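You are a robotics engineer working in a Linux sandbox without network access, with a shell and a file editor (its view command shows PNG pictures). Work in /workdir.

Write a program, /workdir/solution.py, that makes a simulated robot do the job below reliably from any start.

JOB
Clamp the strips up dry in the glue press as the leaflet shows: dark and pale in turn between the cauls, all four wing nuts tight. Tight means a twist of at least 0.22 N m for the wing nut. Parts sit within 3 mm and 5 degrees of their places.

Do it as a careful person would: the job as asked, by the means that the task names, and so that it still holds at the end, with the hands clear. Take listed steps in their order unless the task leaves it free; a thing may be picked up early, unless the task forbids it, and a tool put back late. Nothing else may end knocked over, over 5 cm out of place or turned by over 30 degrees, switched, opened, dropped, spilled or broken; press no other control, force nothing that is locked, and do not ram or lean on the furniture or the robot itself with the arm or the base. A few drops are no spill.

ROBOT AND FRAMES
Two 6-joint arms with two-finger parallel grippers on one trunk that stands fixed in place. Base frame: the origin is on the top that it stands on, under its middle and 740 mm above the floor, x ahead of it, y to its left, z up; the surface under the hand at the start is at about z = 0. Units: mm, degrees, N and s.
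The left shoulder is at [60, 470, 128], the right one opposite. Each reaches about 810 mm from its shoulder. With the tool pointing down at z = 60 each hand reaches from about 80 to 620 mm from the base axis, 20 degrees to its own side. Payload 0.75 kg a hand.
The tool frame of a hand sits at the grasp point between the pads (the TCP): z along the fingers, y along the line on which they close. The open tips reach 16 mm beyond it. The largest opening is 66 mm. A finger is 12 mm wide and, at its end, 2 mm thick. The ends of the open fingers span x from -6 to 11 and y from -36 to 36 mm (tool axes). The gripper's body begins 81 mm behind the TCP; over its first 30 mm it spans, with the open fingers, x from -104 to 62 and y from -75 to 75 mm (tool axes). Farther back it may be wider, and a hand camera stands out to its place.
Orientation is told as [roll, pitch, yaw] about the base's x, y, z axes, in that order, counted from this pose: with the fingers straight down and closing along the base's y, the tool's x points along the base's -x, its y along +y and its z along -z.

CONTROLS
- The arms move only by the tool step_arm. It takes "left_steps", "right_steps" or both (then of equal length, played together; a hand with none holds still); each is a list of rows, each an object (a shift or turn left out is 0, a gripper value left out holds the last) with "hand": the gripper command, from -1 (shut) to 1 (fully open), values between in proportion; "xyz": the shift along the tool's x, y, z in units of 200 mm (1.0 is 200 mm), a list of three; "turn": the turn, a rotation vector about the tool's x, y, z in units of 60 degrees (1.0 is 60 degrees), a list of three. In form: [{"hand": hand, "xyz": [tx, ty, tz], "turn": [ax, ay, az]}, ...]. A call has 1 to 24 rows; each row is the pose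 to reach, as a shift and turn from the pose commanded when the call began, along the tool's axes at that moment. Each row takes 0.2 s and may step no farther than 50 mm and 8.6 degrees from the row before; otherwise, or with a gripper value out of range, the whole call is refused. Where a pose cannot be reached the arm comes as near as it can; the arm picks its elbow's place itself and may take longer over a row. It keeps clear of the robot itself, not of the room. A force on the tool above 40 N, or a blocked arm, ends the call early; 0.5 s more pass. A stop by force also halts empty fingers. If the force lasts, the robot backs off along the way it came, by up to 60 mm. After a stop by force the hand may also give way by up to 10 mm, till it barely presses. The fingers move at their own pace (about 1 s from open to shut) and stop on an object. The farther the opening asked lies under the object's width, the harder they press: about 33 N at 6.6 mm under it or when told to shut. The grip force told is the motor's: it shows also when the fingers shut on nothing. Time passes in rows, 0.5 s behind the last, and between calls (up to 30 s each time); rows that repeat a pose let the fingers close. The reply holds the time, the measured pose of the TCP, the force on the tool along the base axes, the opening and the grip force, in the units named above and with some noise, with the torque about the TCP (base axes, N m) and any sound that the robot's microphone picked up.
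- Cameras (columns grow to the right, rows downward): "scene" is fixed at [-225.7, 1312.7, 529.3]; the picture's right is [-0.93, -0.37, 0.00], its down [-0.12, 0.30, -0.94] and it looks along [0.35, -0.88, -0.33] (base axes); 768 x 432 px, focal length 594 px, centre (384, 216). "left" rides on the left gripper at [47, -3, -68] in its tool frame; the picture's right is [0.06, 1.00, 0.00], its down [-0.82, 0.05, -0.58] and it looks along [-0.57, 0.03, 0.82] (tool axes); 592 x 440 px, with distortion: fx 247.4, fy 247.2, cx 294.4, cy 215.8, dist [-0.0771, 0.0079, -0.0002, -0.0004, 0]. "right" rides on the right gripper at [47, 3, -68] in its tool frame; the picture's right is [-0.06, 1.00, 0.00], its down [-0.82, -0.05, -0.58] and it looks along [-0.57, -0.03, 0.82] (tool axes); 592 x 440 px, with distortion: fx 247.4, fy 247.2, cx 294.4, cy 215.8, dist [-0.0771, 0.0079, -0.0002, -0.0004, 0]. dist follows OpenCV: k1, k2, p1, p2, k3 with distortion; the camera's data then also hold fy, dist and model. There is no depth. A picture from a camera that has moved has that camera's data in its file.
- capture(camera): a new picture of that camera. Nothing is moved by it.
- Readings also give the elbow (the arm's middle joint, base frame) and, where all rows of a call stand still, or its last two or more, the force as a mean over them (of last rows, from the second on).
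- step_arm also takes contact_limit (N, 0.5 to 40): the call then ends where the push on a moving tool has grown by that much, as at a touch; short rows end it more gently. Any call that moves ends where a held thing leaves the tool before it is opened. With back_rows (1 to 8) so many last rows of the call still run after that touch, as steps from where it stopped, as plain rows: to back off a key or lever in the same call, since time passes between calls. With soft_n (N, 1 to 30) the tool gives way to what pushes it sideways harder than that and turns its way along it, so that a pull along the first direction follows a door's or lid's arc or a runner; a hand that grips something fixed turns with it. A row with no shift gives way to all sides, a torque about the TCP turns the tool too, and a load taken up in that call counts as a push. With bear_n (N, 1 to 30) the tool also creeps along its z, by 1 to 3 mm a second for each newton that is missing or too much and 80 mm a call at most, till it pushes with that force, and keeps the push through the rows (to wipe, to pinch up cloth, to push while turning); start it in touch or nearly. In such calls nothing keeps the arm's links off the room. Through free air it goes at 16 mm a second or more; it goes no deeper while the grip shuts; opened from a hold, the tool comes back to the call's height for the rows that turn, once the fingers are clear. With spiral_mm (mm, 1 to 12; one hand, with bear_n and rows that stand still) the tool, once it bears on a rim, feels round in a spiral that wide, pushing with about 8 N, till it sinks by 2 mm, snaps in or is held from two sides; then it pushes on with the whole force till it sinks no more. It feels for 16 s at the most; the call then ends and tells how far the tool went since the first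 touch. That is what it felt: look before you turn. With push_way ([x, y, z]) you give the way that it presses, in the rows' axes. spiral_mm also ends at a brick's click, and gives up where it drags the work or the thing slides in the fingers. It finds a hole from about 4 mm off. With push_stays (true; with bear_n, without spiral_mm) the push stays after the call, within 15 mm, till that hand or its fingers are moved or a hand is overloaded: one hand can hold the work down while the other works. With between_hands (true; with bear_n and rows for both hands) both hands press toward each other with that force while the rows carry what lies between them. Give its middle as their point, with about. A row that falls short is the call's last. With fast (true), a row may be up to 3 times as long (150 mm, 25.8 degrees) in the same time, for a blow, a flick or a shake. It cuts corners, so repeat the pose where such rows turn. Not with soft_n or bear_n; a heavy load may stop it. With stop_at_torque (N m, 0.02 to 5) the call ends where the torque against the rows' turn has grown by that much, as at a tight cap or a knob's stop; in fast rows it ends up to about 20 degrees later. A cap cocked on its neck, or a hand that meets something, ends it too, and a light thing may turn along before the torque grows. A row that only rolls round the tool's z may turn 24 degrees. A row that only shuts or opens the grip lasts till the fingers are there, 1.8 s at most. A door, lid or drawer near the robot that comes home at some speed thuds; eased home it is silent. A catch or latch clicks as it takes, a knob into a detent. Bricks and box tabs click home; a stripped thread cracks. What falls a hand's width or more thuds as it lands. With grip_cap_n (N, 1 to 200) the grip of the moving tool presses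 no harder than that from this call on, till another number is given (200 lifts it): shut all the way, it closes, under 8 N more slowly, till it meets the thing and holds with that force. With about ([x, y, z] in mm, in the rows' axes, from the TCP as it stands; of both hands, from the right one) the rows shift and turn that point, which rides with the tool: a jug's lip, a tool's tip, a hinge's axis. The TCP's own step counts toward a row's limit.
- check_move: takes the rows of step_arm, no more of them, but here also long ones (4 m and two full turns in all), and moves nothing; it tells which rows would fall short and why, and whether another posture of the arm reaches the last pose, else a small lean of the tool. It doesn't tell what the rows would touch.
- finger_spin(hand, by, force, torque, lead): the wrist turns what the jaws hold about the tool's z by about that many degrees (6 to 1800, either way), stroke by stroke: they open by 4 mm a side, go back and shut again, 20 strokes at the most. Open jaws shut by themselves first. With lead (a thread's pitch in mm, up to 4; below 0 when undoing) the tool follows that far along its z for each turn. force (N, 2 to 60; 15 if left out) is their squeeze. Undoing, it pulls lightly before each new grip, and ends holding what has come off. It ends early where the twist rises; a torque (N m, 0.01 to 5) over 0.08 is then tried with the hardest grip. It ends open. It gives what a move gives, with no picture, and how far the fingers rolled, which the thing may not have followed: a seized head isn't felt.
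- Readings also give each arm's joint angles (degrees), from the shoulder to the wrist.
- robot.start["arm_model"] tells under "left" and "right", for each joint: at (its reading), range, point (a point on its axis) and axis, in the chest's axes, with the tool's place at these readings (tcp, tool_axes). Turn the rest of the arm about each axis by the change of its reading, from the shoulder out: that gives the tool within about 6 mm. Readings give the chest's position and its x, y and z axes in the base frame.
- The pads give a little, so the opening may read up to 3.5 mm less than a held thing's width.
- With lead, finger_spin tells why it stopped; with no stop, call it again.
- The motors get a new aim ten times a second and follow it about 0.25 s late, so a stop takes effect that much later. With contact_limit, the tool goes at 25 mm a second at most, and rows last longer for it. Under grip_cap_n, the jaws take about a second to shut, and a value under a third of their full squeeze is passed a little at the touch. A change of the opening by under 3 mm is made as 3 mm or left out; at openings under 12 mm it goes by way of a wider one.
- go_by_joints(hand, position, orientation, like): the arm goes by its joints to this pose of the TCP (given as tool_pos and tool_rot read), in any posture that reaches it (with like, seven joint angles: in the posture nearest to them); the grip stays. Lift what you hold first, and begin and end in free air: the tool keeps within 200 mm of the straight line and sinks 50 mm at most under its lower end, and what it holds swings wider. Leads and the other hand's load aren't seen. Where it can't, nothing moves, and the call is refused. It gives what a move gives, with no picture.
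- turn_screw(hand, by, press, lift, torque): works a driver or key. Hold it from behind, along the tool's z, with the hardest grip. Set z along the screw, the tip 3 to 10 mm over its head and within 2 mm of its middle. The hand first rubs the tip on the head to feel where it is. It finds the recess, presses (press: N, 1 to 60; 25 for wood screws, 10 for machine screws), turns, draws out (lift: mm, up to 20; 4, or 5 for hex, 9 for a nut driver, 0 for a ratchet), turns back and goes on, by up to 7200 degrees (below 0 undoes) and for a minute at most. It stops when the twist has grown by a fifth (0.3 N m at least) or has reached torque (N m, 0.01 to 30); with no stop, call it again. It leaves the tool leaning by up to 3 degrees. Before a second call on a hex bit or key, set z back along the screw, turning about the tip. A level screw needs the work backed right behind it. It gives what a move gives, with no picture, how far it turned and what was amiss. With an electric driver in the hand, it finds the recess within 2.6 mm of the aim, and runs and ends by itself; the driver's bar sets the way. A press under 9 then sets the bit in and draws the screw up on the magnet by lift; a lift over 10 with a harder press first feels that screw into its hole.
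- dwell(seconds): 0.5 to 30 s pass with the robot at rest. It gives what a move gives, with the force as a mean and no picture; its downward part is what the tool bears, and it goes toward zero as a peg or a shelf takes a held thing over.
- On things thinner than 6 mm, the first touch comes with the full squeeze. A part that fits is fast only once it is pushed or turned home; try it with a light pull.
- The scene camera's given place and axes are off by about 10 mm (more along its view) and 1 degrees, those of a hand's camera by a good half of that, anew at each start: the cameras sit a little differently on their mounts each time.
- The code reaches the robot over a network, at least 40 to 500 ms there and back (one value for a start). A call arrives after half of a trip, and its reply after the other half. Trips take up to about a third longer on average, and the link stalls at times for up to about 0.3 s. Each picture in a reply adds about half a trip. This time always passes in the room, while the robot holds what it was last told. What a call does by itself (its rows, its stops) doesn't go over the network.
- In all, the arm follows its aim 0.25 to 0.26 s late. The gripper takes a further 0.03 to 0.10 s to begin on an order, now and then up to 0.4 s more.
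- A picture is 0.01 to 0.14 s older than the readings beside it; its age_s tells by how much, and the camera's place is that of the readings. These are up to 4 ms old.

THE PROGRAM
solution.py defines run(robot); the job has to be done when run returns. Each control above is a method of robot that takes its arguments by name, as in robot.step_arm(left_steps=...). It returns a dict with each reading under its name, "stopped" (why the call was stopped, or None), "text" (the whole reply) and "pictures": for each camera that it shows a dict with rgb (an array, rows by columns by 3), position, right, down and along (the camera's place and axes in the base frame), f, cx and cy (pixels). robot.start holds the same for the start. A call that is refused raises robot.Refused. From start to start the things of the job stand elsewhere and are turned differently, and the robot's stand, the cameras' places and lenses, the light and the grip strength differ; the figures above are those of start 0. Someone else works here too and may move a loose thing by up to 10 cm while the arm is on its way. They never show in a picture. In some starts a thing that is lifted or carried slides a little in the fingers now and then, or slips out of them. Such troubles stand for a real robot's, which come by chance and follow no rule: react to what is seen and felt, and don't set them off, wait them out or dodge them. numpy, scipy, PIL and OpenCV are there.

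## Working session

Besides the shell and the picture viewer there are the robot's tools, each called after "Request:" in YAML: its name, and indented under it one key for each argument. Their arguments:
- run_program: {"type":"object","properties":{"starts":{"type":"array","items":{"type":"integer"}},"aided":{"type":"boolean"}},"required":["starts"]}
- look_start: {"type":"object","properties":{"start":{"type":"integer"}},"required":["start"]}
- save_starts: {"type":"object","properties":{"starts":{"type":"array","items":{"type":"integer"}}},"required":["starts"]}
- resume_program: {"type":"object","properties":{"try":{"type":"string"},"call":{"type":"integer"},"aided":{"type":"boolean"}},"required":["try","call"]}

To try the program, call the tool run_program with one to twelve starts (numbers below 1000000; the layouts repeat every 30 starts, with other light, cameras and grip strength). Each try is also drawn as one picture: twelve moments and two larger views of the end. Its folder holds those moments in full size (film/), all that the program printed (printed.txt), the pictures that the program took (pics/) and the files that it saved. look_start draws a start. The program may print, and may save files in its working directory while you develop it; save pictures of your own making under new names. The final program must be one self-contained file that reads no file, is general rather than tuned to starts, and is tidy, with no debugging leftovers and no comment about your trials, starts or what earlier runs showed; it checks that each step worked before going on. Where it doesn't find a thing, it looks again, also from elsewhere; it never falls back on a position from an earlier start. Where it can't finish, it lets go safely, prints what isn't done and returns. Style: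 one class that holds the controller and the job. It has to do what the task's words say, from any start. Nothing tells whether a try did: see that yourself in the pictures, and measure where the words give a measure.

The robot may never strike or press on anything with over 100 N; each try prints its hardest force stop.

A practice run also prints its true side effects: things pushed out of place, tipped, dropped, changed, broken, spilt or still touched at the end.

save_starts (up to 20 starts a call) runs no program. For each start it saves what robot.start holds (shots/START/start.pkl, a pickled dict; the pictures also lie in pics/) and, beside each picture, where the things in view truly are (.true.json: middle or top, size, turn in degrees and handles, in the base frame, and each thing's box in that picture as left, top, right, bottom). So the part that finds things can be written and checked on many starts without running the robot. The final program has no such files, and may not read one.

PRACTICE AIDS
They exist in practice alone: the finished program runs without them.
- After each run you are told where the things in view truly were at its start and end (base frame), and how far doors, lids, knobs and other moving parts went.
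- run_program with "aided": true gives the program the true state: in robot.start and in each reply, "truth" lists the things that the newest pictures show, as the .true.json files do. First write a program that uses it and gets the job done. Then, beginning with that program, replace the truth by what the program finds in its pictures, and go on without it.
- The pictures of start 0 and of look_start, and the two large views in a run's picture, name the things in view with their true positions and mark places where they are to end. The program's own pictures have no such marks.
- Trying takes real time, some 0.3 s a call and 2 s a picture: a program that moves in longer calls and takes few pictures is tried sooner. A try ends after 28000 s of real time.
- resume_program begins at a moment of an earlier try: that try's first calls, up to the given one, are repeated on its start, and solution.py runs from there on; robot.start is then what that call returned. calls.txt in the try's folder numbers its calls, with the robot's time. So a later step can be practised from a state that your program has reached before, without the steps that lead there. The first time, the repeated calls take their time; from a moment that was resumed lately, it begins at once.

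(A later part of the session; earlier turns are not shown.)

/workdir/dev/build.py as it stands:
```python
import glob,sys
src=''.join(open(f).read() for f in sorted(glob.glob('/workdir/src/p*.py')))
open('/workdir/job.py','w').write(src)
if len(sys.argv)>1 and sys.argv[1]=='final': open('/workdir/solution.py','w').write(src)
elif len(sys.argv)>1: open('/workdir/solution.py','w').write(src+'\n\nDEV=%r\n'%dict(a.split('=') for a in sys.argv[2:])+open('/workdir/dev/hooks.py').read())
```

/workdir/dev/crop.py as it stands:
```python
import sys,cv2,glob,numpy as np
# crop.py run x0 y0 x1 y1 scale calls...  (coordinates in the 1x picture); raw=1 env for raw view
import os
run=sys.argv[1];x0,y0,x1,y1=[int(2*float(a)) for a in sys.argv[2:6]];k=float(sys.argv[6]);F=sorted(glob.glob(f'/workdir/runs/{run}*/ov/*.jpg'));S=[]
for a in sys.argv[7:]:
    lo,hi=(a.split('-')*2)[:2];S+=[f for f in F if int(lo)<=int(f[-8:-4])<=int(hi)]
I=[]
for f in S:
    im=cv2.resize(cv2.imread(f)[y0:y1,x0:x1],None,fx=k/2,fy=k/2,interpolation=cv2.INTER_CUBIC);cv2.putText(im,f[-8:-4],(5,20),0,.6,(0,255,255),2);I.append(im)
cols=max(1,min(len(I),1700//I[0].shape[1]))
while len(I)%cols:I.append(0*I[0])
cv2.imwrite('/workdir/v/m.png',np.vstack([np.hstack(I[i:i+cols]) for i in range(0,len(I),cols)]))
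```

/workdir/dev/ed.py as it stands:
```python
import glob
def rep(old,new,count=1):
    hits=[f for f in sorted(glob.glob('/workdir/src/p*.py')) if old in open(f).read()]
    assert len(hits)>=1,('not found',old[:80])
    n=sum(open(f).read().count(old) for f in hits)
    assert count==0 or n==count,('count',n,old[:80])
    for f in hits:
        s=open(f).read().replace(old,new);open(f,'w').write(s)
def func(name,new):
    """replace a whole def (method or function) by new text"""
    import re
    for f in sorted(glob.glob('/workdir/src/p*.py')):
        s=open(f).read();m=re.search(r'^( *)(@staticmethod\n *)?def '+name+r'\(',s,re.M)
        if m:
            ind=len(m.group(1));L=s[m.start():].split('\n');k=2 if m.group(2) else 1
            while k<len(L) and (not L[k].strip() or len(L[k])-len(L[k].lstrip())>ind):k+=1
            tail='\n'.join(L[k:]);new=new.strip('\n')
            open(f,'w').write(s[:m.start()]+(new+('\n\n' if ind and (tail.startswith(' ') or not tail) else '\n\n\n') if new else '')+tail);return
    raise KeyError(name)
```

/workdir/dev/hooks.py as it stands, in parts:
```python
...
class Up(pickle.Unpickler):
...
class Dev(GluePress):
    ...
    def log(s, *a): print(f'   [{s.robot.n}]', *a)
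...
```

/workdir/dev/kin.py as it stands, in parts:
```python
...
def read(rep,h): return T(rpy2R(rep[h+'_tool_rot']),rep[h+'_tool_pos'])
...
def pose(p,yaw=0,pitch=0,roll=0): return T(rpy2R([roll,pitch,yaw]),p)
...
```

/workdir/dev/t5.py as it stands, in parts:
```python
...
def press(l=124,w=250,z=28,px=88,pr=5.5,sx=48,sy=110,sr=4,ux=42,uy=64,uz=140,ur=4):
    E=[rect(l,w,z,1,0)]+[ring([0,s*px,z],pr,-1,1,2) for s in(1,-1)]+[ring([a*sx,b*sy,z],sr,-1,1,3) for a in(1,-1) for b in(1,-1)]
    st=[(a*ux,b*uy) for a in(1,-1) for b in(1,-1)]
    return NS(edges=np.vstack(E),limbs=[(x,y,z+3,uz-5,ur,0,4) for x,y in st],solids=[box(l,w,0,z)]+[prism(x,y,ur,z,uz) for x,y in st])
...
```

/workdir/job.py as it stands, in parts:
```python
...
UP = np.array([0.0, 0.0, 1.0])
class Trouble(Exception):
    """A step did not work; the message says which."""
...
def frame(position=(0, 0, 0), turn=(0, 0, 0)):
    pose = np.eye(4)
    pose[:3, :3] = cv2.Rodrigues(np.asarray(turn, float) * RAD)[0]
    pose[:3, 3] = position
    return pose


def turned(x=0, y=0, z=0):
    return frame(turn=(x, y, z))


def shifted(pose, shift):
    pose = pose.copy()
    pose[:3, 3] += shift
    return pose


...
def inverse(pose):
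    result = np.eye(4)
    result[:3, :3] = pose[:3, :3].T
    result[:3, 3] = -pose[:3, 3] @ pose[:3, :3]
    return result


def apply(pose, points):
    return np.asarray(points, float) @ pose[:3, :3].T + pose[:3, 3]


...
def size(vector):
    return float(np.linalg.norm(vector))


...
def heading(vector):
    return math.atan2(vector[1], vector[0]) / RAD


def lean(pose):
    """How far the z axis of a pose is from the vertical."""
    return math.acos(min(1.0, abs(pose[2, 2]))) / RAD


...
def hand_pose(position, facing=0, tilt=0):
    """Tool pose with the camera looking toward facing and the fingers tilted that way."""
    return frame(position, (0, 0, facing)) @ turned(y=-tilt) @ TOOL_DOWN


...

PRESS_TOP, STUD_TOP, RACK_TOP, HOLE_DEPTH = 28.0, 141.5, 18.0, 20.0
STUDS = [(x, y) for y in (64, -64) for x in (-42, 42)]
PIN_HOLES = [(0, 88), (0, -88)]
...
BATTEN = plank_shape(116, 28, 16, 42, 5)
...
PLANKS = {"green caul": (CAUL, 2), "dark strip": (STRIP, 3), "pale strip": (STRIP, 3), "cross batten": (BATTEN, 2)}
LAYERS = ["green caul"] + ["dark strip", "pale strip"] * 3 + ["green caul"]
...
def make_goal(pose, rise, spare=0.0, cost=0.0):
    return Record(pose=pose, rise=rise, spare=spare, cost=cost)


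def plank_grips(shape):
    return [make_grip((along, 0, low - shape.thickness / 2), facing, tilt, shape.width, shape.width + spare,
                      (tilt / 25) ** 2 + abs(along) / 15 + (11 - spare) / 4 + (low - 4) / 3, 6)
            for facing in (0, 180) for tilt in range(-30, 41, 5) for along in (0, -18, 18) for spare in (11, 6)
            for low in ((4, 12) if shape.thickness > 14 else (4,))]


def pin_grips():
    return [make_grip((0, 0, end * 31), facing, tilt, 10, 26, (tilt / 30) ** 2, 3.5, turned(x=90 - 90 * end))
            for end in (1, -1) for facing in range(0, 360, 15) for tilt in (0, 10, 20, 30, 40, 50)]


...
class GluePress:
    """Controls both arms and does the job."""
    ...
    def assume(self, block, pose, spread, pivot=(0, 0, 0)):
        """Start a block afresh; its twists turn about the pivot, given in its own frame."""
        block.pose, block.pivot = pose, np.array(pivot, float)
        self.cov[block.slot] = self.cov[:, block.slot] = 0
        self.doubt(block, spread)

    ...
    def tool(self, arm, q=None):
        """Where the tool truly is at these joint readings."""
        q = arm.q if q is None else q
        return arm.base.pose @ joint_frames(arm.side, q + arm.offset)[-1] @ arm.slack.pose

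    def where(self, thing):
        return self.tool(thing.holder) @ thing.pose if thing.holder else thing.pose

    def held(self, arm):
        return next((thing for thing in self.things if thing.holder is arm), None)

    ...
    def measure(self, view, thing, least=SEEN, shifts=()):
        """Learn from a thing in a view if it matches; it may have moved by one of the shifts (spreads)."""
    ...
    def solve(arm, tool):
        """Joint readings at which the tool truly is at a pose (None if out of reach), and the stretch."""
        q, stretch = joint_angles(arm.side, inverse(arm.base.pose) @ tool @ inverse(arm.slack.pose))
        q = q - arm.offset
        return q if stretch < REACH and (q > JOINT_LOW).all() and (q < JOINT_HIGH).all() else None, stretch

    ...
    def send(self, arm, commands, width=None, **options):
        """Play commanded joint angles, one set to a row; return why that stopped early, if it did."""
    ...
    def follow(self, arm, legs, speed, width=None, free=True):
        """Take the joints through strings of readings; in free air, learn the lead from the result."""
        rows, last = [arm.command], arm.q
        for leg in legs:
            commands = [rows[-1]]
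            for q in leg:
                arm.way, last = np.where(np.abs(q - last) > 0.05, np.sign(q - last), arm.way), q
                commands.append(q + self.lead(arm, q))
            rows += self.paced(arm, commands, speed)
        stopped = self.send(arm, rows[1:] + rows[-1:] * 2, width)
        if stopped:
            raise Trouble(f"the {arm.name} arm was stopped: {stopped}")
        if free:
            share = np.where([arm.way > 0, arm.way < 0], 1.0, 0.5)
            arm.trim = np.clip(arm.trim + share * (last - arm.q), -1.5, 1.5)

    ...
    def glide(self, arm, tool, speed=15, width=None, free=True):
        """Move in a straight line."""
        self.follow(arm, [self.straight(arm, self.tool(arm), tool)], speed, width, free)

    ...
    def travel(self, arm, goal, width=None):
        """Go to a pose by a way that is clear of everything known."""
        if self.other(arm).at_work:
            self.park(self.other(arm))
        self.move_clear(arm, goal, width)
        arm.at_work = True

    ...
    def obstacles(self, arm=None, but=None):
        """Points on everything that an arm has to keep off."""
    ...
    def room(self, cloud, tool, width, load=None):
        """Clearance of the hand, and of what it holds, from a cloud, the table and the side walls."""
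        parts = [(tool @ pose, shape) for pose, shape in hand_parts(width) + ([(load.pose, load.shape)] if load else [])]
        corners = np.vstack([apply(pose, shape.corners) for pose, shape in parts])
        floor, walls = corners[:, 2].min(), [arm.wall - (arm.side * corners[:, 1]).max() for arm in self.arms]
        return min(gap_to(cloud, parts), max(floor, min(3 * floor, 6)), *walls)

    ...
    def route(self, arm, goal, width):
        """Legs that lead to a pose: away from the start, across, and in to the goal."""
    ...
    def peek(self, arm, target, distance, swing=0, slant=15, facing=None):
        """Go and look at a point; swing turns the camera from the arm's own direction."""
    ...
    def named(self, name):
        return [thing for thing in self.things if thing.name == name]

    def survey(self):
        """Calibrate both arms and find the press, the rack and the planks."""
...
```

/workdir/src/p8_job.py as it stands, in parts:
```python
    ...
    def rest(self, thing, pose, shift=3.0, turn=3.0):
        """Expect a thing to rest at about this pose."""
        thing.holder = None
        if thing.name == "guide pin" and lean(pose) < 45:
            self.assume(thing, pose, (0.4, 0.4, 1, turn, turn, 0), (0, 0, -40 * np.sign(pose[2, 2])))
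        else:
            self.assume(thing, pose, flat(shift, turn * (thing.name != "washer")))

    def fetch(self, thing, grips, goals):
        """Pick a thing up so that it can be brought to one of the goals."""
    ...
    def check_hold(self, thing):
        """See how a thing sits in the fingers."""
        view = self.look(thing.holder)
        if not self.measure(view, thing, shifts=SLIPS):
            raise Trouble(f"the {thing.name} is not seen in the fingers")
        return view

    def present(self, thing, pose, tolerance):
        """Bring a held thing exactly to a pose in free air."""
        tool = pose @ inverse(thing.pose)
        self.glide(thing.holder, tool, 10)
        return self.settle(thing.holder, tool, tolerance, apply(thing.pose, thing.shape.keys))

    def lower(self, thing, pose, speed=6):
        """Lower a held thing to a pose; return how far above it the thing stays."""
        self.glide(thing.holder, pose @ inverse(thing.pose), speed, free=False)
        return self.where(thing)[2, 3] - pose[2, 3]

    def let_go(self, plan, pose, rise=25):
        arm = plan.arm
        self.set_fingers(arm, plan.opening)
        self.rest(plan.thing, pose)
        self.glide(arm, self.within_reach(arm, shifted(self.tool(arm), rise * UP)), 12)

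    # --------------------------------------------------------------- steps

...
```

```bash
cd /workdir; python3 - <<'E'
import pickle,numpy as np
np.set_printoptions(precision=2,suppress=True,linewidth=220,formatter={'float':lambda x:'%5.1f'%x})
L=pickle.load(open('runs/010_start0/log.pkl','rb'))
p0,r0,q0=L[0][3:];c=np.zeros(3)
out=[]
for tag,rows,t,p,r,q in L:
    c+=np.array(rows[-1]['xyz'])*200
    out.append(f"{c} {p-p0} {(q-q0)[[0,1,3,4,5,6]]}")
print(q0,r0)
n=(len(out)+1)//2
for a,b in zip(out[:56],out[56:112]):print(a,'|',b)
E
```

```text
[ 63.8  20.5   0.0  69.2   0.5  90.1  35.9] [ -0.5   0.1 -27.8]
[  0.0   0.0   0.0] [  0.0   0.0   0.0] [  0.0   0.0   0.0   0.0   0.0   0.0] | [  0.4   0.0  -4.8] [ -1.2  -2.9   6.0] [  0.2   0.2  -1.4   0.0   0.9   0.2]
[  0.0   0.0   0.0] [  0.0  -0.2   0.1] [  0.0   0.0  -0.1   0.0   0.0   0.0] | [  0.8   0.0  -4.8] [ -1.3  -2.8   5.8] [  0.2   0.2  -1.4   0.0   0.8   0.2]
[  0.0   0.0   0.0] [  0.0  -0.3   0.2] [  0.0   0.0  -0.1   0.0   0.0   0.0] | [  1.2   0.0  -4.8] [ -1.6  -2.2   4.1] [  0.2   0.2  -1.1   0.0   0.7   0.2]
[  0.0   0.0   0.0] [ -0.1  -0.8   0.4] [  0.0   0.0  -0.1   0.0   0.0   0.0] | [  1.6   0.0  -4.8] [ -1.6  -2.1   4.1] [  0.2   0.2  -1.0   0.0   0.7   0.2]
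[  0.0   0.0   0.0] [  0.0  -0.9   0.4] [  0.0   0.0  -0.2   0.0   0.0   0.0] | [  2.0   0.0  -4.8] [ -1.7  -2.0   4.0] [  0.2   0.1  -1.0   0.0   0.7   0.3]
[  0.0   0.0   0.4] [  0.3  -1.4   0.5] [  0.0   0.1  -0.2   0.0  -0.1   0.0] | [  2.4   0.0  -4.8] [ -1.8  -2.0   3.9] [  0.2   0.1  -1.0   0.1   0.7   0.3]
[  0.0   0.0   0.8] [  0.2  -1.5   0.5] [  0.0   0.1  -0.2   0.0  -0.2   0.1] | [  2.8   0.0  -4.8] [ -1.8  -1.9   3.8] [  0.2   0.1  -1.0   0.1   0.7   0.3]
[  0.0   0.0   1.2] [  0.2  -1.6   0.5] [  0.0   0.1  -0.2   0.0  -0.2   0.1] | [  3.2   0.0  -4.8] [ -2.1  -1.4   2.0] [  0.2   0.1  -0.6   0.1   0.6   0.3]
[  0.0   0.0   1.6] [  0.5  -2.3   0.1] [  0.0   0.1  -0.2   0.0  -0.4   0.1] | [  3.6   0.0  -4.8] [ -2.2  -1.3   2.0] [  0.2   0.1  -0.6   0.1   0.6   0.3]
[  0.0   0.0   2.0] [  0.4  -2.2  -0.1] [  0.0   0.1  -0.1   0.0  -0.4   0.1] | [  4.0   0.0  -4.8] [ -2.4  -0.9   1.7] [  0.2   0.1  -0.4   0.1   0.6   0.3]
[  0.0   0.0   2.4] [  0.3  -2.2  -0.3] [  0.0   0.1  -0.1   0.0  -0.5   0.1] | [  4.4   0.0  -4.8] [ -2.6  -0.8   1.6] [  0.2   0.1  -0.4   0.1   0.6   0.3]
[  0.0   0.0   2.8] [  0.2  -2.2  -0.6] [  0.0   0.1   0.0   0.0  -0.6   0.1] | [  4.8   0.0  -4.8] [ -3.3  -0.5   0.1] [  0.3   0.0  -0.1   0.1   0.4   0.5]
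[  0.0   0.0   3.2] [  0.1  -2.3  -0.9] [  0.0   0.1   0.0   0.0  -0.6   0.1] | [  4.4   0.0  -4.8] [ -3.4  -0.4   0.1] [  0.3   0.0  -0.1   0.1   0.4   0.5]
[  0.0   0.0   3.6] [  0.1  -2.3  -1.6] [  0.0   0.1   0.1   0.0  -0.7   0.1] | [  4.0   0.0  -4.8] [ -3.5  -0.3   0.1] [  0.3   0.0   0.0   0.1   0.4   0.5]
[  0.0   0.0   4.0] [  0.0  -2.3  -1.8] [  0.0   0.1   0.2   0.0  -0.7   0.1] | [  3.6   0.0  -4.8] [ -3.5  -0.3   0.2] [  0.3   0.0   0.0   0.1   0.4   0.5]
[  0.0   0.0   4.4] [ -0.1  -2.2  -1.9] [  0.0   0.1   0.2   0.0  -0.7   0.1] | [  3.2   0.0  -4.8] [ -3.7   0.0   0.4] [  0.3   0.0   0.0   0.1   0.5   0.5]
[  0.0   0.0   4.8] [ -0.1  -2.4  -2.1] [  0.1   0.1   0.2   0.0  -0.8   0.1] | [  2.8   0.0  -4.8] [ -3.8   0.0   0.6] [  0.3   0.0  -0.1   0.1   0.6   0.5]
[  0.0   0.0   4.4] [ -0.1  -2.2  -2.1] [  0.1   0.1   0.3   0.0  -0.8   0.1] | [  2.4   0.0  -4.8] [ -3.7  -0.1   0.8] [  0.3  -0.1  -0.1   0.1   0.6   0.5]
[  0.0   0.0   4.0] [ -0.2  -2.2  -2.2] [  0.1   0.1   0.3   0.0  -0.8   0.1] | [  2.0   0.0  -4.8] [ -3.7  -0.2   1.1] [  0.3  -0.1  -0.2   0.1   0.6   0.5]
[  0.0   0.0   3.6] [ -0.2  -2.2  -2.4] [  0.1   0.1   0.3   0.0  -0.8   0.1] | [  1.6   0.0  -4.8] [ -3.8  -0.5   2.0] [  0.3  -0.1  -0.3   0.1   0.7   0.5]
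[  0.0   0.0   3.2] [ -0.4  -1.9  -2.4] [  0.1   0.1   0.3   0.0  -0.7   0.1] | [  1.2   0.0  -4.8] [ -3.7  -0.7   2.2] [  0.3  -0.1  -0.3   0.1   0.7   0.5]
[  0.0   0.0   2.8] [ -0.4  -2.0  -2.4] [  0.1   0.1   0.3   0.0  -0.7   0.1] | [  0.8   0.0  -4.8] [ -3.6  -0.8   2.4] [  0.3   0.0  -0.4   0.1   0.7   0.5]
[  0.0   0.0   2.4] [ -0.7  -1.7  -2.5] [  0.1   0.1   0.3   0.0  -0.6   0.1] | [  0.4   0.0  -4.8] [ -3.3  -0.8   2.9] [  0.3   0.0  -0.5   0.1   0.7   0.5]
[  0.0   0.0   2.0] [ -0.7  -1.7  -2.4] [  0.1   0.1   0.3   0.0  -0.6   0.1] | [  0.0   0.0  -4.8] [ -3.2  -1.0   3.1] [  0.3   0.0  -0.6   0.1   0.8   0.5]
[  0.0   0.0   1.6] [ -0.8  -1.8  -2.4] [  0.1   0.1   0.3   0.0  -0.6   0.2] | [ -0.4   0.0  -4.8] [ -3.3  -1.2   3.7] [  0.3   0.0  -0.7   0.1   0.8   0.5]
[  0.0   0.0   1.2] [ -1.0  -1.3  -2.3] [  0.1   0.1   0.2   0.0  -0.4   0.2] | [ -0.8   0.0  -4.8] [ -3.2  -1.3   3.9] [  0.3   0.0  -0.7   0.1   0.8   0.5]
[  0.0   0.0   0.8] [ -1.0  -1.4  -2.2] [  0.1   0.1   0.2   0.0  -0.4   0.2] | [ -1.2   0.0  -4.8] [ -3.2  -1.1   4.5] [  0.3   0.0  -0.9   0.1   0.9   0.5]
[  0.0   0.0   0.4] [ -1.0  -1.4  -2.1] [  0.1   0.1   0.2   0.0  -0.4   0.2] | [ -1.6   0.0  -4.8] [ -2.8  -2.1   5.3] [  0.3   0.1  -1.2   0.1   1.0   0.5]
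[  0.0   0.0   0.0] [ -1.0  -1.5  -2.1] [  0.1   0.1   0.2   0.0  -0.4   0.2] | [ -2.0   0.0  -4.8] [ -2.6  -2.2   5.5] [  0.3   0.1  -1.3   0.1   1.0   0.5]
[  0.0   0.0  -0.4] [ -1.5  -0.7  -1.9] [  0.1   0.1   0.1   0.0  -0.1   0.2] | [ -2.4   0.0  -4.8] [ -2.5  -2.3   5.6] [  0.3   0.1  -1.3   0.1   1.0   0.5]
[  0.0   0.0  -0.8] [ -1.5  -0.8  -1.7] [  0.1   0.1   0.1   0.0  -0.1   0.2] | [ -2.8   0.0  -4.8] [ -2.4  -2.4   5.7] [  0.3   0.1  -1.3   0.1   1.0   0.4]
[  0.0   0.0  -1.2] [ -1.7  -0.3  -1.5] [  0.1   0.1   0.1   0.0   0.1   0.2] | [ -3.2   0.0  -4.8] [ -1.3  -2.2   5.8] [  0.2   0.2  -1.5   0.1   1.1   0.3]
[  0.0   0.0  -1.6] [ -1.8  -0.4  -1.2] [  0.1   0.1   0.0   0.0   0.1   0.2] | [ -3.6   0.0  -4.8] [ -1.1  -2.3   5.9] [  0.2   0.3  -1.5   0.1   1.1   0.3]
[  0.0   0.0  -2.0] [ -1.8  -0.6  -0.9] [  0.1   0.1   0.0   0.0   0.1   0.2] | [ -4.0   0.0  -4.8] [ -0.4  -3.3   5.7] [  0.1   0.5  -1.9   0.1   1.2   0.3]
[  0.0   0.0  -2.4] [ -1.8  -0.7  -0.7] [  0.1   0.1  -0.1   0.0   0.1   0.2] | [ -4.4   0.0  -4.8] [ -0.2  -3.5   5.7] [  0.1   0.6  -2.0   0.1   1.3   0.3]
[  0.0   0.0  -2.8] [ -1.9  -0.2  -0.6] [  0.1   0.1  -0.1   0.0   0.3   0.2] | [ -4.8   0.0  -4.8] [ -0.1  -3.6   5.8] [  0.1   0.6  -2.0   0.1   1.3   0.3]
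[  0.0   0.0  -3.2] [ -2.0  -0.4   0.2] [  0.1   0.1  -0.3   0.0   0.4   0.2] | [ -1.8   0.0  -4.8] [  0.3  -4.4   5.8] [  0.1   0.6  -2.0   0.1   1.1   0.3]
[  0.0   0.0  -3.6] [ -1.9  -0.5   0.4] [  0.1   0.1  -0.3   0.0   0.4   0.2] | [  1.2   0.0  -4.8] [ -0.7  -2.8   1.9] [  0.1   0.6  -1.3   0.1   0.8   0.3]
[  0.0   0.0  -4.0] [ -1.7  -0.7   1.7] [  0.1   0.1  -0.6   0.0   0.7   0.2] | [  4.2   0.0  -4.8] [ -1.8  -1.8  -0.4] [  0.2   0.5  -0.6   0.1   0.6   0.3]
[  0.0   0.0  -4.4] [ -1.6  -0.8   1.9] [  0.1   0.1  -0.6   0.0   0.7   0.2] | [  1.2   0.0  -4.8] [ -1.9  -1.6  -0.3] [  0.2   0.5  -0.6   0.1   0.7   0.4]
[  0.0   0.0  -4.8] [ -1.7  -0.8   2.8] [  0.1   0.1  -0.8   0.0   0.8   0.2] | [ -1.8   0.0  -4.8] [ -1.9  -1.6   1.5] [  0.2   0.4  -1.0   0.1   0.9   0.3]
[  0.0   0.0  -1.8] [ -1.0  -2.0   2.7] [  0.1   0.1  -0.8   0.0   0.5   0.2] | [ -4.8   0.0  -4.8] [ -0.3  -3.4   5.8] [  0.1   0.6  -2.0   0.1   1.3   0.2]
[  0.0   0.0   1.2] [ -0.7  -3.0   1.0] [  0.1   0.1  -0.5   0.0  -0.1   0.2] | [ -7.8   0.0  -4.8] [  2.2  -4.1   5.4] [ -0.1   1.0  -2.6   0.1   1.5   0.0]
[  0.0   0.0   4.2] [ -1.0  -2.8  -2.0] [  0.1   0.1   0.2   0.0  -0.8   0.2] | [-10.8   0.0  -4.8] [  4.9  -6.3   5.7] [ -0.3   1.7  -3.7   0.1   1.9  -0.2]
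[  0.0   0.0   1.2] [ -1.5  -1.2  -2.1] [  0.2   0.1   0.2   0.0  -0.3   0.2] | [-13.8   0.0  -4.8] [  7.5  -7.5   5.3] [ -0.5   2.3  -4.5   0.1   2.2  -0.4]
[  0.0   0.0  -1.8] [ -1.9  -0.8  -0.8] [  0.2   0.2  -0.1   0.0   0.2   0.2] | [-10.8   0.0  -4.8] [  7.8  -8.1   5.0] [ -0.5   2.3  -4.5   0.1   2.0  -0.4]
[  0.0   0.0  -4.8] [ -1.9  -0.7   2.2] [  0.2   0.2  -0.7   0.0   0.8   0.2] | [ -7.8   0.0  -4.8] [  7.1  -6.8   1.9] [ -0.5   2.3  -3.9   0.1   1.8  -0.4]
[  0.0   0.0  -7.8] [ -2.4  -0.3   3.9] [  0.2   0.2  -1.0   0.0   1.3   0.2] | [ -4.8   0.0  -4.8] [  5.4  -5.2   0.0] [ -0.4   1.9  -3.0   0.1   1.5  -0.3]
[  0.0   0.0 -10.8] [ -1.8  -0.8   8.1] [  0.2   0.2  -1.8   0.0   1.9   0.2] | [ -4.8   0.0  -4.8] [  5.3  -5.1   0.0] [ -0.4   1.9  -3.0   0.1   1.5  -0.3]
[  0.0   0.0 -13.8] [ -2.1  -0.3  10.4] [  0.2   0.2  -2.2   0.0   2.4   0.2] | [ -4.8   0.0  -4.8] [  5.2  -5.0   0.0] [ -0.4   1.9  -2.9   0.1   1.5  -0.3]
[  0.0   0.0 -10.8] [ -1.4  -1.8  10.5] [  0.2   0.2  -2.3   0.0   2.0   0.2] | [ -4.8   0.0  -4.8] [  5.0  -5.0   0.1] [ -0.4   1.9  -2.9   0.1   1.5  -0.3]
[  0.0   0.0  -7.8] [ -1.0  -2.9   9.8] [  0.2   0.2  -2.2   0.0   1.5   0.2] | [ -4.8   0.4  -4.8] [  4.9  -4.9   0.2] [ -0.4   1.8  -2.9   0.1   1.5  -0.3]
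[  0.0   0.0  -4.8] [ -1.0  -3.1   7.5] [  0.2   0.2  -1.7   0.0   1.0   0.2] | [ -4.8   0.8  -4.8] [  5.0  -4.9  -0.9] [ -0.4   1.8  -2.6   0.1   1.3  -0.3]
[  0.0   0.0  -4.8] [ -1.1  -3.0   7.3] [  0.2   0.2  -1.6   0.0   1.0   0.2] | [ -4.8   1.2  -4.8] [  4.9  -4.8  -0.9] [ -0.4   1.8  -2.6   0.1   1.3  -0.3]
[  0.0   0.0  -4.8] [ -1.1  -3.0   7.1] [  0.2   0.2  -1.6   0.0   1.0   0.2] | [ -4.8   1.6  -4.8] [  4.8  -4.7  -0.8] [ -0.4   1.7  -2.5   0.1   1.3  -0.3]
[  0.0   0.0  -4.8] [ -1.2  -3.1   6.7] [  0.2   0.2  -1.6   0.0   1.0   0.2] | [ -4.8   2.0  -4.8] [  4.7  -4.6  -0.8] [ -0.4   1.7  -2.5   0.1   1.2  -0.3]
```

```bash
cd /workdir/dev; cat > x1.py <<'E'
import pickle
arm=s.arms[0]
s.travel(arm, hand_pose((260,60,190),-30,0))
log=[]
def go(tag,qs):
    s.send(arm,list(qs)); r=arm.reply; log.append((tag,qs[-1],r['t'],arm.q,np.array(r['left_tool_pos']),np.array(r['left_joint angles'])[[0,1,3,4,5,6]]))
c=arm.command.copy();E=np.eye(6)
for j,st in ((5,.1),(4,.05),(0,.04)):
    for k in list(range(1,15)): go(f'j{j+1}',[c+E[j]*st*k]*3)
    c=c+E[j]*st*14
for j,st in ((4,.05),(0,.04),(2,.08),(1,.08)):
    for k in list(range(1,19)):
        t=c+E[j]*st*k; go(f'w{j+1}',[t,t+2.5*E[5],t,t,t])
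    c=t
pickle.dump(log,open('log.pkl','wb'))
E
python3 build.py dev resume=/workdir/runs/009_start0/state_03_134.pkl exp=/workdir/dev/x1.py
```

```text
(no output)
```

Request:
resume_program:
  try: "009_start0"
  call: 134

```text
start 0: the program ran to its end; ended at 428 s after 116 calls; force stops 0; side effects: none; picture: runs/011_start0/film.png
truly, at the start (base frame, mm): green caul middle [263.0, 175.0, 6.0], turned 1.0 degrees; dark strip middle [328.0, 257.0, 5.0], turned 3.0 degrees; pale strip middle [304.0, -261.0, 5.0], turned 4.0 degrees; dark strip middle [298.0, 332.0, 5.0], turned 5.0 degrees; pale strip middle [288.0, -334.0, 5.0], turned 0.0 degrees; dark strip middle [359.0, 498.0, 5.0], turned -117.0 degrees; pale strip middle [293.0, -448.0, 5.0], turned -152.0 degrees; green caul middle [216.0, -178.0, 6.0], turned 4.0 degrees; cross batten middle [338.0, 69.0, 8.0], turned -83.0 degrees; cross batten middle [326.0, -71.0, 8.0], turned -87.0 degrees; guide pin middle [452.0, 140.0, 54.0], turned -89.0 degrees; guide pin middle [455.0, -140.0, 54.0], turned -89.0 degrees; wide washer middle [425.0, 93.0, 28.0], turned -89.0 degrees; wide washer middle [426.0, 31.0, 28.0], turned -89.0 degrees; wide washer middle [426.0, -31.0, 28.0], turned -89.0 degrees; wide washer middle [427.0, -93.0, 28.0], turned -89.0 degrees
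truly, at the end (base frame, mm): green caul middle [263.0, 175.0, 6.0], turned 1.0 degrees; dark strip middle [328.0, 257.0, 5.0], turned 3.0 degrees; pale strip middle [304.0, -261.0, 5.0], turned 4.0 degrees; dark strip middle [298.0, 332.0, 5.0], turned 5.0 degrees; pale strip middle [288.0, -334.0, 5.0], turned 0.0 degrees; dark strip middle [359.0, 498.0, 5.0], turned -117.0 degrees; pale strip middle [293.0, -448.0, 5.0], turned -152.0 degrees; green caul middle [216.0, -178.0, 6.0], turned 4.0 degrees; cross batten middle [338.0, 69.0, 8.0], turned -83.0 degrees; cross batten middle [326.0, -71.0, 8.0], turned -87.0 degrees; guide pin middle [243.0, 88.0, 57.0], turned -60.0 degrees; wide washer middle [425.0, 93.0, 28.0], turned -90.0 degrees; wide washer middle [425.0, 31.0, 28.0], turned -90.0 degrees; wide washer middle [426.0, -31.0, 28.0], turned -90.0 degrees; wide washer middle [426.0, -93.0, 28.0], turned -90.0 degrees; wing nut middle [475.0, 93.0, 30.0], turned 0.0 degrees
end: call 250 pics 0 wall 52 cpu 2
```

```bash
cd /workdir; python3 - <<'E'
import pickle,numpy as np,glob
np.set_printoptions(precision=2,suppress=True,linewidth=220,formatter={'float':lambda x:'%5.2f'%x})
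L=pickle.load(open(sorted(glob.glob('runs/*/log.pkl'))[-1],'rb'))
for tag in dict.fromkeys(l[0] for l in L):
    R=[l for l in L if l[0]==tag];j=int(tag[1])-1
    print(tag,'cmd',np.array([l[1][j]-R[0][1][j] for l in R]));print('   q  ',np.array([l[3][j]-R[0][1][j] for l in R]))
    P=np.array([l[4] for l in R]);d=P[-1]-P[0];d/=np.linalg.norm(d)+1e-9;print('   pos',(P-P[0])@d)
E
```

```text
j6 cmd [ 0.00  0.10  0.20  0.30  0.40  0.50  0.60  0.70  0.80  0.90  1.00  1.10  1.20  1.30]
   q   [-0.37 -0.36  0.02  0.03  0.06  0.07  0.07  0.57  0.60  0.60  0.59  0.60  1.02  1.01]
   pos [ 0.00  0.08 -0.63 -0.42 -0.01  0.20  0.28  0.66  0.95  0.95  0.73  0.72  0.94  0.86]
j5 cmd [ 0.00  0.05  0.10  0.15  0.20  0.25  0.30  0.35  0.40  0.45  0.50  0.55  0.60  0.65]
   q   [-0.40 -0.32 -0.32 -0.32 -0.34 -0.08 -0.08 -0.08 -0.08 -0.10 -0.10  0.29  0.29  0.27]
   pos [ 0.00  0.27  0.27  0.32  0.35  1.32  1.32  1.32  1.32  1.39  1.39  2.20  2.20  2.22]
j1 cmd [ 0.00  0.04  0.08  0.12  0.16  0.20  0.24  0.28  0.32  0.36  0.40  0.44  0.48  0.52]
   q   [-0.26 -0.25 -0.25 -0.24 -0.24 -0.23 -0.14 -0.13 -0.11 -0.03 -0.01  0.09  0.07  0.18]
   pos [ 0.00  0.04  0.05  0.14  0.18  0.27  0.94  1.04  1.18  1.81  1.94  2.74  2.87  3.72]
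w5 cmd [ 0.00  0.05  0.10  0.15  0.20  0.25  0.30  0.35  0.40  0.45  0.50  0.55  0.60  0.65  0.70  0.75  0.80  0.85]
   q   [ 0.04 -0.10  0.30  0.14  0.01  0.19  0.32  0.59  0.29  0.19  0.59  0.40  0.73  0.84  0.59  0.75  0.85  0.41]
   pos [ 0.00 -0.14  0.44  0.41  0.17  0.28  0.71  1.19  0.71  0.59  1.17  1.02  1.60  1.60  1.36  1.58  1.69  1.21]
w1 cmd [ 0.00  0.04  0.08  0.12  0.16  0.20  0.24  0.28  0.32  0.36  0.40  0.44  0.48  0.52  0.56  0.60  0.64  0.68]
   q   [-0.26 -0.24 -0.25 -0.23 -0.21 -0.19 -0.18 -0.01  0.01  0.15  0.16  0.18  0.24  0.27  0.29  0.35  0.39  0.45]
   pos [ 0.00 -0.07 -0.07  0.02  0.51  0.60  0.73  2.07  2.17  2.69  2.74  2.88  3.55  3.78  3.96  4.44  4.53  5.10]
w3 cmd [ 0.00  0.08  0.16  0.24  0.32  0.40  0.48  0.56  0.64  0.72  0.80  0.88  0.96  1.04  1.12  1.20  1.28  1.36]
   q   [ 0.07  0.03  0.13 -0.01  0.08  0.15  0.50  0.52  0.56  0.54  0.60  0.55  0.62  1.07  0.96  1.06  1.13  1.19]
   pos [ 0.00  0.01  0.29  0.36  0.60  0.89  2.90  3.26  3.27  3.54  3.69  3.90  4.11  6.06  6.27  6.51  6.81  7.26]
w2 cmd [ 0.00  0.08  0.16  0.24  0.32  0.40  0.48  0.56  0.64  0.72  0.80  0.88  0.96  1.04  1.12  1.20  1.28  1.36]
   q   [ 1.05  1.07  1.11  1.06  1.14  1.23  1.23  1.22  1.48  1.47  1.69  1.75  1.83  1.85  1.91  1.96  2.04  2.08]
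   pos [ 0.00  0.20  0.72  1.20  1.50  1.61  2.01  2.43  4.01  4.31  6.10  6.60  6.81  7.30  7.59  8.32  8.62  8.63]
```

```bash
cd /workdir/dev
cat > e1.py <<'E'
from ed import *
rep("28.0, 141.5, 18.0, 20.0","28.0, 141.5, 18.0, 22.0")
rep("share = np.where([arm.way > 0, arm.way < 0], 1.0, 0.5)","share = np.where([arm.way > 0, arm.way < 0], 0.6, 0.25)")
s=open('/workdir/src/p8_job.py').read()
s=s[:s.index("    # --------------------------------------------------------------- steps")]+'''    def thread(self, thing, entry, depth):
        """Start a held thing onto its posts or into its hole; entry is its pose as it just meets them."""
        arm, rim = thing.holder, apply(entry(), thing.shape.keys)[:, 2].min()
        self.travel(arm, shifted(entry(), 20 * UP) @ inverse(thing.pose))
        for attempt in range(6):
            self.check_hold(thing)
            self.present(thing, shifted(entry(), 7 * UP), 1.5)
            self.check_hold(thing)
            self.present(thing, shifted(entry(), 3 * UP), 0.7)
            self.lower(thing, shifted(entry(), -depth * UP), 4)
            self.check_hold(thing)
            print("sunk", rim - apply(self.where(thing), thing.shape.keys)[:, 2], (inverse(entry()) @ self.where(thing))[:3, 3])
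            if apply(self.where(thing), thing.shape.keys)[:, 2].max() < rim - depth / 2:
                return
            self.glide(arm, shifted(self.tool(arm), (depth + 8) * UP), 8)
        raise Trouble(f"the {thing.name} does not go in")

    # --------------------------------------------------------------- steps

    def choose(self, name, point):
        return min((thing for thing in self.named(name) if not thing.placed),
                   key=lambda thing: size(thing.pose[:3, 3] - point))

    def inspect(self, arm):
        """Look down on the press, and see how the pins stand."""
        view = self.peek(arm, apply(self.press.pose, (0, 0, 100)), 170, slant=10, facing=0)
        for pin in self.named("guide pin"):
            if pin.placed:
                self.rest(pin, pin.pose, turn=1.5)
                self.measure(view, pin)
                print("pin top", apply(inverse(self.press.pose) @ pin.pose, (0, 0, 51)))
        return view

    def set_pin(self, hole):
        seat = frame((*hole, PRESS_TOP - HOLE_DEPTH + 51))
        pin = self.choose("guide pin", apply(self.press.pose, seat[:3, 3]))
        goals = [make_goal(self.press.pose @ seat @ turned(z=spin), HOLE_DEPTH + 25) for spin in range(0, 360, 15)]
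        plan = self.fetch(pin, pin_grips(), goals)
        seat = inverse(self.press.pose) @ plan.goal.pose
        self.thread(pin, lambda: shifted(self.press.pose @ seat, HOLE_DEPTH * UP), 12)
        self.lower(pin, shifted(self.press.pose @ seat, -1.5 * UP))
        self.let_go(plan, self.press.pose @ seat, 35)
        pin.placed = True
        self.inspect(plan.arm)

    def stack(self, name, level):
        shape = PLANKS[name][0]
        seat = frame((0, 0, level + shape.thickness / 2), (0, 0, 90))
        plank = self.choose(name, self.press.pose[:3, 3])
        goals = [make_goal(self.press.pose @ seat @ turned(z=spin), PIN_TOP - level + 22, min(32, PIN_TOP - level - 8))
                 for spin in (0, 180)]
        plan = self.fetch(plank, plank_grips(shape), goals)
        seat = inverse(self.press.pose) @ plan.goal.pose

        def entry():
            tops = [apply(pin.pose, (0, 0, 51)) for pin in self.named("guide pin")]
            along = (tops[0] - tops[1]) * np.sign((tops[0] - tops[1]) @ plan.goal.pose[:3, 0])
            return frame((*np.mean(tops, 0)[:2], PIN_TOP + shape.thickness / 2), (0, 0, heading(along)))

        self.thread(plank, entry, min(12, PIN_TOP - level))
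        print("short", self.lower(plank, shifted(self.press.pose @ seat, (plan.fall - 1) * UP), 10))
        self.let_go(plan, self.press.pose @ seat)
        plank.placed = True
        self.assume(plank, plank.pose, (1, 1, 2, 1, 1, 0.5))
        self.measure(self.inspect(plan.arm), plank)
        print("plank", (inverse(self.press.pose @ seat) @ plank.pose)[:3, 3], lean(plank.pose))

    def lay_batten(self, y):
        seat = frame((0, y, STACK_TOP + BATTEN.thickness / 2))
        batten = self.choose("cross batten", apply(self.press.pose, seat[:3, 3]))
        goals = [make_goal(self.press.pose @ seat @ turned(z=spin), STUD_TOP - STACK_TOP + 22, 12) for spin in (0, 180)]
        plan = self.fetch(batten, plank_grips(BATTEN), goals)
        seat = inverse(self.press.pose) @ plan.goal.pose
        self.thread(batten, lambda: shifted(self.press.pose @ seat, (STUD_TOP - STACK_TOP) * UP), 9)
        print("short", self.lower(batten, shifted(self.press.pose @ seat, (plan.fall - 1) * UP)))
        self.let_go(plan, self.press.pose @ seat)
        batten.placed = True
        self.assume(batten, batten.pose, (1, 1, 2, 1, 1, 1))
        self.measure(self.peek(plan.arm, batten.pose[:3, 3], 150, slant=15, facing=-90 * plan.arm.side), batten)
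        print("batten", (inverse(self.press.pose @ seat) @ batten.pose)[:3, 3], lean(batten.pose))

    def work(self):
        self.survey()
        for hole in PIN_HOLES:
            self.set_pin(hole)
        level = PRESS_TOP
        for name in LAYERS:
            self.stack(name, level)
            level += PLANKS[name][0].thickness
        for y in (64, -64):
            self.lay_batten(y)


def run(robot):
    GluePress(robot).work()
'''
open('/workdir/src/p8_job.py','w').write(s)
rep("STUDS = [(x, y)","PIN_TOP, STACK_TOP = 108.0, 112.0\nSTUDS = [(x, y)")
E
python3 e1.py; python3 build.py dev resume=/workdir/runs/009_start0/state_03_134.pkl last=5
```

```text
(no output)
```

Request:
resume_program:
  try: "009_start0"
  call: 134

```text
start 0: the program ran to its end; ended at 270 s after 11 calls; force stops 0; side effects: press caul is still touched; picture: runs/012_start0/film.png
truly, at the start (base frame, mm): green caul middle [263.0, 175.0, 6.0], turned 1.0 degrees; dark strip middle [328.0, 257.0, 5.0], turned 3.0 degrees; pale strip middle [304.0, -261.0, 5.0], turned 4.0 degrees; dark strip middle [298.0, 332.0, 5.0], turned 5.0 degrees; pale strip middle [288.0, -334.0, 5.0], turned 0.0 degrees; dark strip middle [359.0, 498.0, 5.0], turned -117.0 degrees; pale strip middle [293.0, -448.0, 5.0], turned -152.0 degrees; green caul middle [216.0, -178.0, 6.0], turned 4.0 degrees; cross batten middle [338.0, 69.0, 8.0], turned -83.0 degrees; cross batten middle [326.0, -71.0, 8.0], turned -87.0 degrees; guide pin middle [452.0, 140.0, 54.0], turned -89.0 degrees; guide pin middle [455.0, -140.0, 54.0], turned -89.0 degrees; wide washer middle [425.0, 93.0, 28.0], turned -89.0 degrees; wide washer middle [426.0, 31.0, 28.0], turned -89.0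 degrees; wide washer middle [426.0, -31.0, 28.0], turned -89.0 degrees; wide washer middle [427.0, -93.0, 28.0], turned -89.0 degrees
truly, at the end (base frame, mm): green caul middle [264.0, 175.0, 39.0], turned 1.0 degrees; dark strip middle [328.0, 257.0, 5.0], turned 3.0 degrees; pale strip middle [304.0, -261.0, 5.0], turned 4.0 degrees; dark strip middle [298.0, 332.0, 5.0], turned 5.0 degrees; pale strip middle [288.0, -334.0, 5.0], turned 0.0 degrees; dark strip middle [359.0, 498.0, 5.0], turned -117.0 degrees; pale strip middle [293.0, -448.0, 5.0], turned -152.0 degrees; green caul middle [216.0, -178.0, 6.0], turned 4.0 degrees; cross batten middle [338.0, 69.0, 8.0], turned -83.0 degrees; cross batten middle [326.0, -71.0, 8.0], turned -87.0 degrees; guide pin middle [243.0, 88.0, 57.0], turned -60.0 degrees; wide washer middle [425.0, 93.0, 28.0], turned -90.0 degrees; wide washer middle [425.0, 31.0, 28.0], turned -90.0 degrees; wide washer middle [426.0, -31.0, 28.0], turned -90.0 degrees; wide washer middle [426.0, -93.0, 28.0], turned -90.0 degrees; wing nut middle [475.0, 93.0, 30.0], turned 0.0 degrees
== stage 4 stack ['green caul', 28.0] call 134 wall 0 cpu 1
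   [134] plan green caul: left cost 1.3 gap 4.8 fall 4 open 55 | at [266. 178.  17.] lean 0 q6 58 str 371 -> at [242.  -2.  45.] lean 0 q6 -19 str 522 (0.5s)
   [137] see green caul: ok 0.87 n222 twist [ 0.45  0.19 -0.12 -0.01 -0.03 -0.08]
   [139] see green caul: ok 0.87 n238 twist [ 0.22  0.04 -0.08 -0.01 -0.03  0.02]
   [140] settle 1 -> 0.56 (tol 1.2) [-0.1 -0.3  4.6] [-0.5 -0.1  0.4]
   [142] settle 0 -> 0.71 (tol 0.8) [-0.3 -0.6  0.2]
   [143] grip 43.0 force 32.4
   [145] see green caul held: ok 0.85*/0.85/0.85 n240 twist [ 0.13 -0.22 -0.14  0.08 -0.05  0.06]
Traceback (most recent call last):
  File "solution.py", line 1378, in run
    else: job.work()
          ~~~~~~~~^^
  File "solution.py", line 1274, in work
    self.stack(name, level)
    ~~~~~~~~~~^^^^^^^^^^^^^
  File "solution.py", line 1360, in f
    try: r = getattr(GluePress, name)(s, *a, **k)
             ~~~~~~~~~~~~~~~~~~~~~~~~^^^^^^^^^^^^
  File "solution.py", line 1246, in stack
    self.thread(plank, entry, min(12, PIN_TOP - level))
    ~~~~~~~~~~~^^^^^^^^^^^^^^^^^^^^^^^^^^^^^^^^^^^^^^^^
  File "solution.py", line 1190, in thread
    self.travel(arm, shifted(entry(), 20 * UP) @ inverse(thing.pose))
    ~~~~~~~~~~~^^^^^^^^^^^^^^^^^^^^^^^^^^^^^^^^^^^^^^^^^^^^^^^^^^^^^^
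  File "solution.py", line 839, in travel
    self.move_clear(arm, goal, width)
    ~~~~~~~~~~~~~~~^^^^^^^^^^^^^^^^^^
  File "solution.py", line 843, in move_clear
    legs = self.route(arm, goal, max(arm.width, width or 0))
  File "solution.py", line 911, in route
    raise Trouble("no clear way for the arm")
<run_path>.Trouble: no clear way for the arm

end: call 145 pics 3 wall 10 cpu 4
```

```bash
cd /workdir/dev; cat > ld.py <<'E'
import sys,os,glob
src=''.join(open(f).read() for f in sorted(glob.glob('/workdir/src/p*.py')))
DEV={}
exec(src); exec(open('/workdir/dev/hooks.py').read())
def load(run,call):
    st,v=Up(open(glob.glob(f'/workdir/runs/{run}*/views/{call:04d}.pkl')[0],'rb')).load()
    s=GluePress.__new__(GluePress);vars(s).update(st);return s,v
def loadstate(run,stage):
    st=Up(open(glob.glob(f'/workdir/runs/{run}*/state_{stage:02d}_*.pkl')[0],'rb')).load()
    s=GluePress.__new__(GluePress);vars(s).update(st);return s
E
python3 - <<'E'
from ld import *
s,v=load('012',145);arm=s.arms[0];th=s.held(arm)
cloud=s.obstacles(arm)
for yaw in (90,270):
  goal=s.press.pose@frame((0,0,134),(0,0,yaw))@inverse(th.pose)
  print(yaw,s.solve(arm,goal))
  for z in (0,10,30,60,100,150):print(z,s.room(cloud,shifted(goal,z*UP),43,th),s.solve(arm,shifted(goal,z*UP)))
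for z in (0,10,30,60,100,150,210):print(z,s.room(cloud,shifted(s.tool(arm),z*UP),43,th),s.solve(arm,shifted(s.tool(arm),z*UP)))
E
```

```text
90 (array([ 68.49,  29.95,  62.46,   0.35,  87.69, 160.52]), 546.7153378186051)
0 16.000000000000114 (array([ 68.49,  29.95,  62.46,   0.35,  87.69, 160.52]), 546.7153378186051)
10 15.992769314898709 (array([ 68.49,  29.89,  60.66,   0.35,  89.56, 160.51]), 550.7556910910145)
30 16.49998869850984 (array([ 68.49,  30.01,  56.63,   0.35,  93.46, 160.5 ]), 559.2854124641549)
60 30.0 (array([ 68.49,  30.97,  49.24,   0.35,  99.89, 160.49]), 573.151537190897)
100 30.0 (array([ 68.49,  34.81,  34.63,   0.34, 110.65, 160.47]), 593.4975713820622)
150 30.0 (None, 621.6190316838387)
270 (array([ 68.84,  31.41,  60.01,   0.61,  88.26, -19.14]), 552.1732026235323)
0 16.000000000000142 (array([ 68.84,  31.41,  60.01,   0.61,  88.26, -19.14]), 552.1732026235323)
10 15.992769314898709 (array([ 68.84,  31.39,  58.14,   0.61,  90.15, -19.13]), 556.1738607464393)
30 16.49998869850984 (array([ 68.84,  31.61,  53.94,   0.61,  94.13, -19.12]), 564.6216421124345)
60 30.0 (array([ 68.84,  32.82,  46.08,   0.61, 100.78, -19.11]), 578.3597079568698)
100 30.0 (array([ 68.85,  37.75,  29.31,   0.62, 112.61, -19.07]), 598.5285477871881)
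150 30.0 (None, 626.4239865511189)
0 23.229514906086607 (array([ 54.79,   9.75, 113.22,   0.08,  57.03,  57.51]), 381.95857765340037)
10 26.67516737485184 (array([ 54.79,   8.73, 112.42,   0.09,  58.86,  57.5 ]), 385.2640210283413)
30 29.45711381573041 (array([ 54.79,   6.86, 110.62,   0.11,  62.52,  57.47]), 392.55622222907294)
60 30.0 (array([ 54.79,   4.49, 107.47,   0.12,  68.05,  57.44]), 405.10297478359)
100 30.0 (array([ 54.79,   2.13, 102.42,   0.14,  75.46,  57.39]), 424.56149566603915)
150 30.0 (array([54.8 ,  0.51, 94.7 ,  0.15, 84.79, 57.34]), 452.694729240105)
210 30.0 (array([54.8 ,  0.61, 83.1 ,  0.14, 96.29, 57.28]), 491.0688169872704)
```

```bash
cd /workdir/dev; python3 - <<'E'
from ld import *
s,v=load('012',145);arm=s.arms[0];th=s.held(arm)
cloud=s.obstacles(arm)
print([apply(p.pose,(0,0,51)) for p in s.named('guide pin')])
goal=s.press.pose@frame((0,0,134),(0,0,270))@inverse(th.pose)
R=s.room
def room(c,t,w,l=None):
    r=R(c,t,w,l)
    if r<20: print(t[:3,3],round(heading(t[:,0])),r)
    return r
s.room=room
try: print([len(l) for l in s.route(arm,goal,43)])
except Trouble as e: print(e)
E
```

```text
[array([241.87,  90.02, 108.51]), array([241.73, -85.8 , 108.49])]
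[241.33  -2.02 145.1 ] 90 16.000000000000142
[261.48  39.5  119.56] 115 -5.952430920817335
[241.33  -2.02 175.1 ] 90 16.49998869850998
[271.84 101.04 108.96] 146 -3.379232489256168
[241.34  -2.   152.6 ] 90 15.990661916539523
[241.36  -1.99 160.1 ] 90 15.981323833078761
[271.71 146.25  92.19] 166 18.501952574095743
[241.33  -2.02 170.82] 90 15.981406809738758
[266.19  68.97 136.26] 129 -4.442028962686379
[241.36  -1.98 162.25] 90 15.978655809232748
[270.59 101.27 129.92] 145 -4.177731791614633
[245.8   -2.02 154.05] 90 11.534334562529011
[241.33   2.45 154.05] 90 15.989274652282432
[241.33  11.4  171.94] 90 15.96782395684815
[236.86  -2.02 154.05] 90 11.521399919799904
[241.33 -10.96 162.99] 90 15.995581409976722
[246.84   6.19 141.95] 95 4.684683959079791
[257.13  30.11 134.59] 108 -4.433704392266762
[248.19  14.25 139.26] 100 -3.817798525692041
[267.88 167.71  70.33] -180 19.34740499492598
[240.84  -0.75 172.38] 90 15.490326647688903
[270.36 114.28 156.13] 150 9.599690460515177
[241.04  -1.13 163.29] 90 15.695574043575306
[263.02  60.59 154.84] 124 -3.7784038878322974
[252.83  -2.02 168.1 ] 90 9.507857540474646
[241.33  13.31 175.77] 90 17.158689889959504
[236.86  -2.02 154.05] 90 11.521399919799904
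[241.33  -5.85 152.77] 90 15.998106318561213
[241.33 -17.35 175.77] 90 17.173437245211886
[289.76 107.4  122.9 ] 148 -0.3508679509472703
[247.85  10.27 144.27] 96 1.9741215855675023
[251.56  48.65 138.24] 119 1.2121628439271337
[267.88 164.36  77.04] -180 17.128582557166382
[240.43   0.32 154.48] 90 15.094973512321246
[242.99   1.63 147.18] 92 12.04298366007285
[240.45   0.33 154.48] 90 15.111658439886355
[257.96  43.6  167.68] 115 8.818911428891965
[245.15  -0.67 154.05] 90 12.182696060722208
[241.33   2.05 153.24] 90 15.990249683893097
[241.33   6.11 161.37] 90 15.980499367786564
[229.13  -2.02 169.5 ] 90 10.88464616308002
[238.68  -3.41 162.99] 90 13.339874033224561
[277.5   51.55 147.97] 119 -5.6772043657964275
[272.15  86.95 154.82] 128 -3.88261684188231
[241.68   0.93 145.79] 92 13.681029868917392
[267.88 133.05 139.65] -180 17.555357332701163
[246.86   4.47 162.99] 90 10.485073626709777
[241.33   2.17 153.49] 90 15.989944986514757
[241.33  10.56 170.26] 90 15.96983495954504
[237.06  -1.71 153.49] 90 11.727362552798127
[235.18   1.89 173.85] 90 15.243113860747172
[252.74  25.93 170.1 ] 105 11.351958882598296
[308.35  94.44 172.11] 141 13.405215117228693
[241.33  -2.02 145.1 ] 90 15.999999999999687
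[273.09  84.94 175.34] 123 16.65674414683508
[239.52  14.21 154.26] 99 4.826499455613941
[267.88 165.2   75.36] -180 16.856177589119582
[252.87  26.49 170.65] 106 11.894297384307038
[241.33   6.52 162.18] 90 15.9795243361759
[227.4    4.01 170.72] 90 12.100166382584803
[239.     0.76 154.05] 90 13.66557660121697
[256.24  10.95 154.12] 98 -4.534704131303698
[246.24   6.61 151.11] 93 7.257820483494413
[232.04  23.02 168.93] 105 10.148987860998687
[267.88 135.09 135.58] -180 18.36933009649141
no clear way for the arm
```

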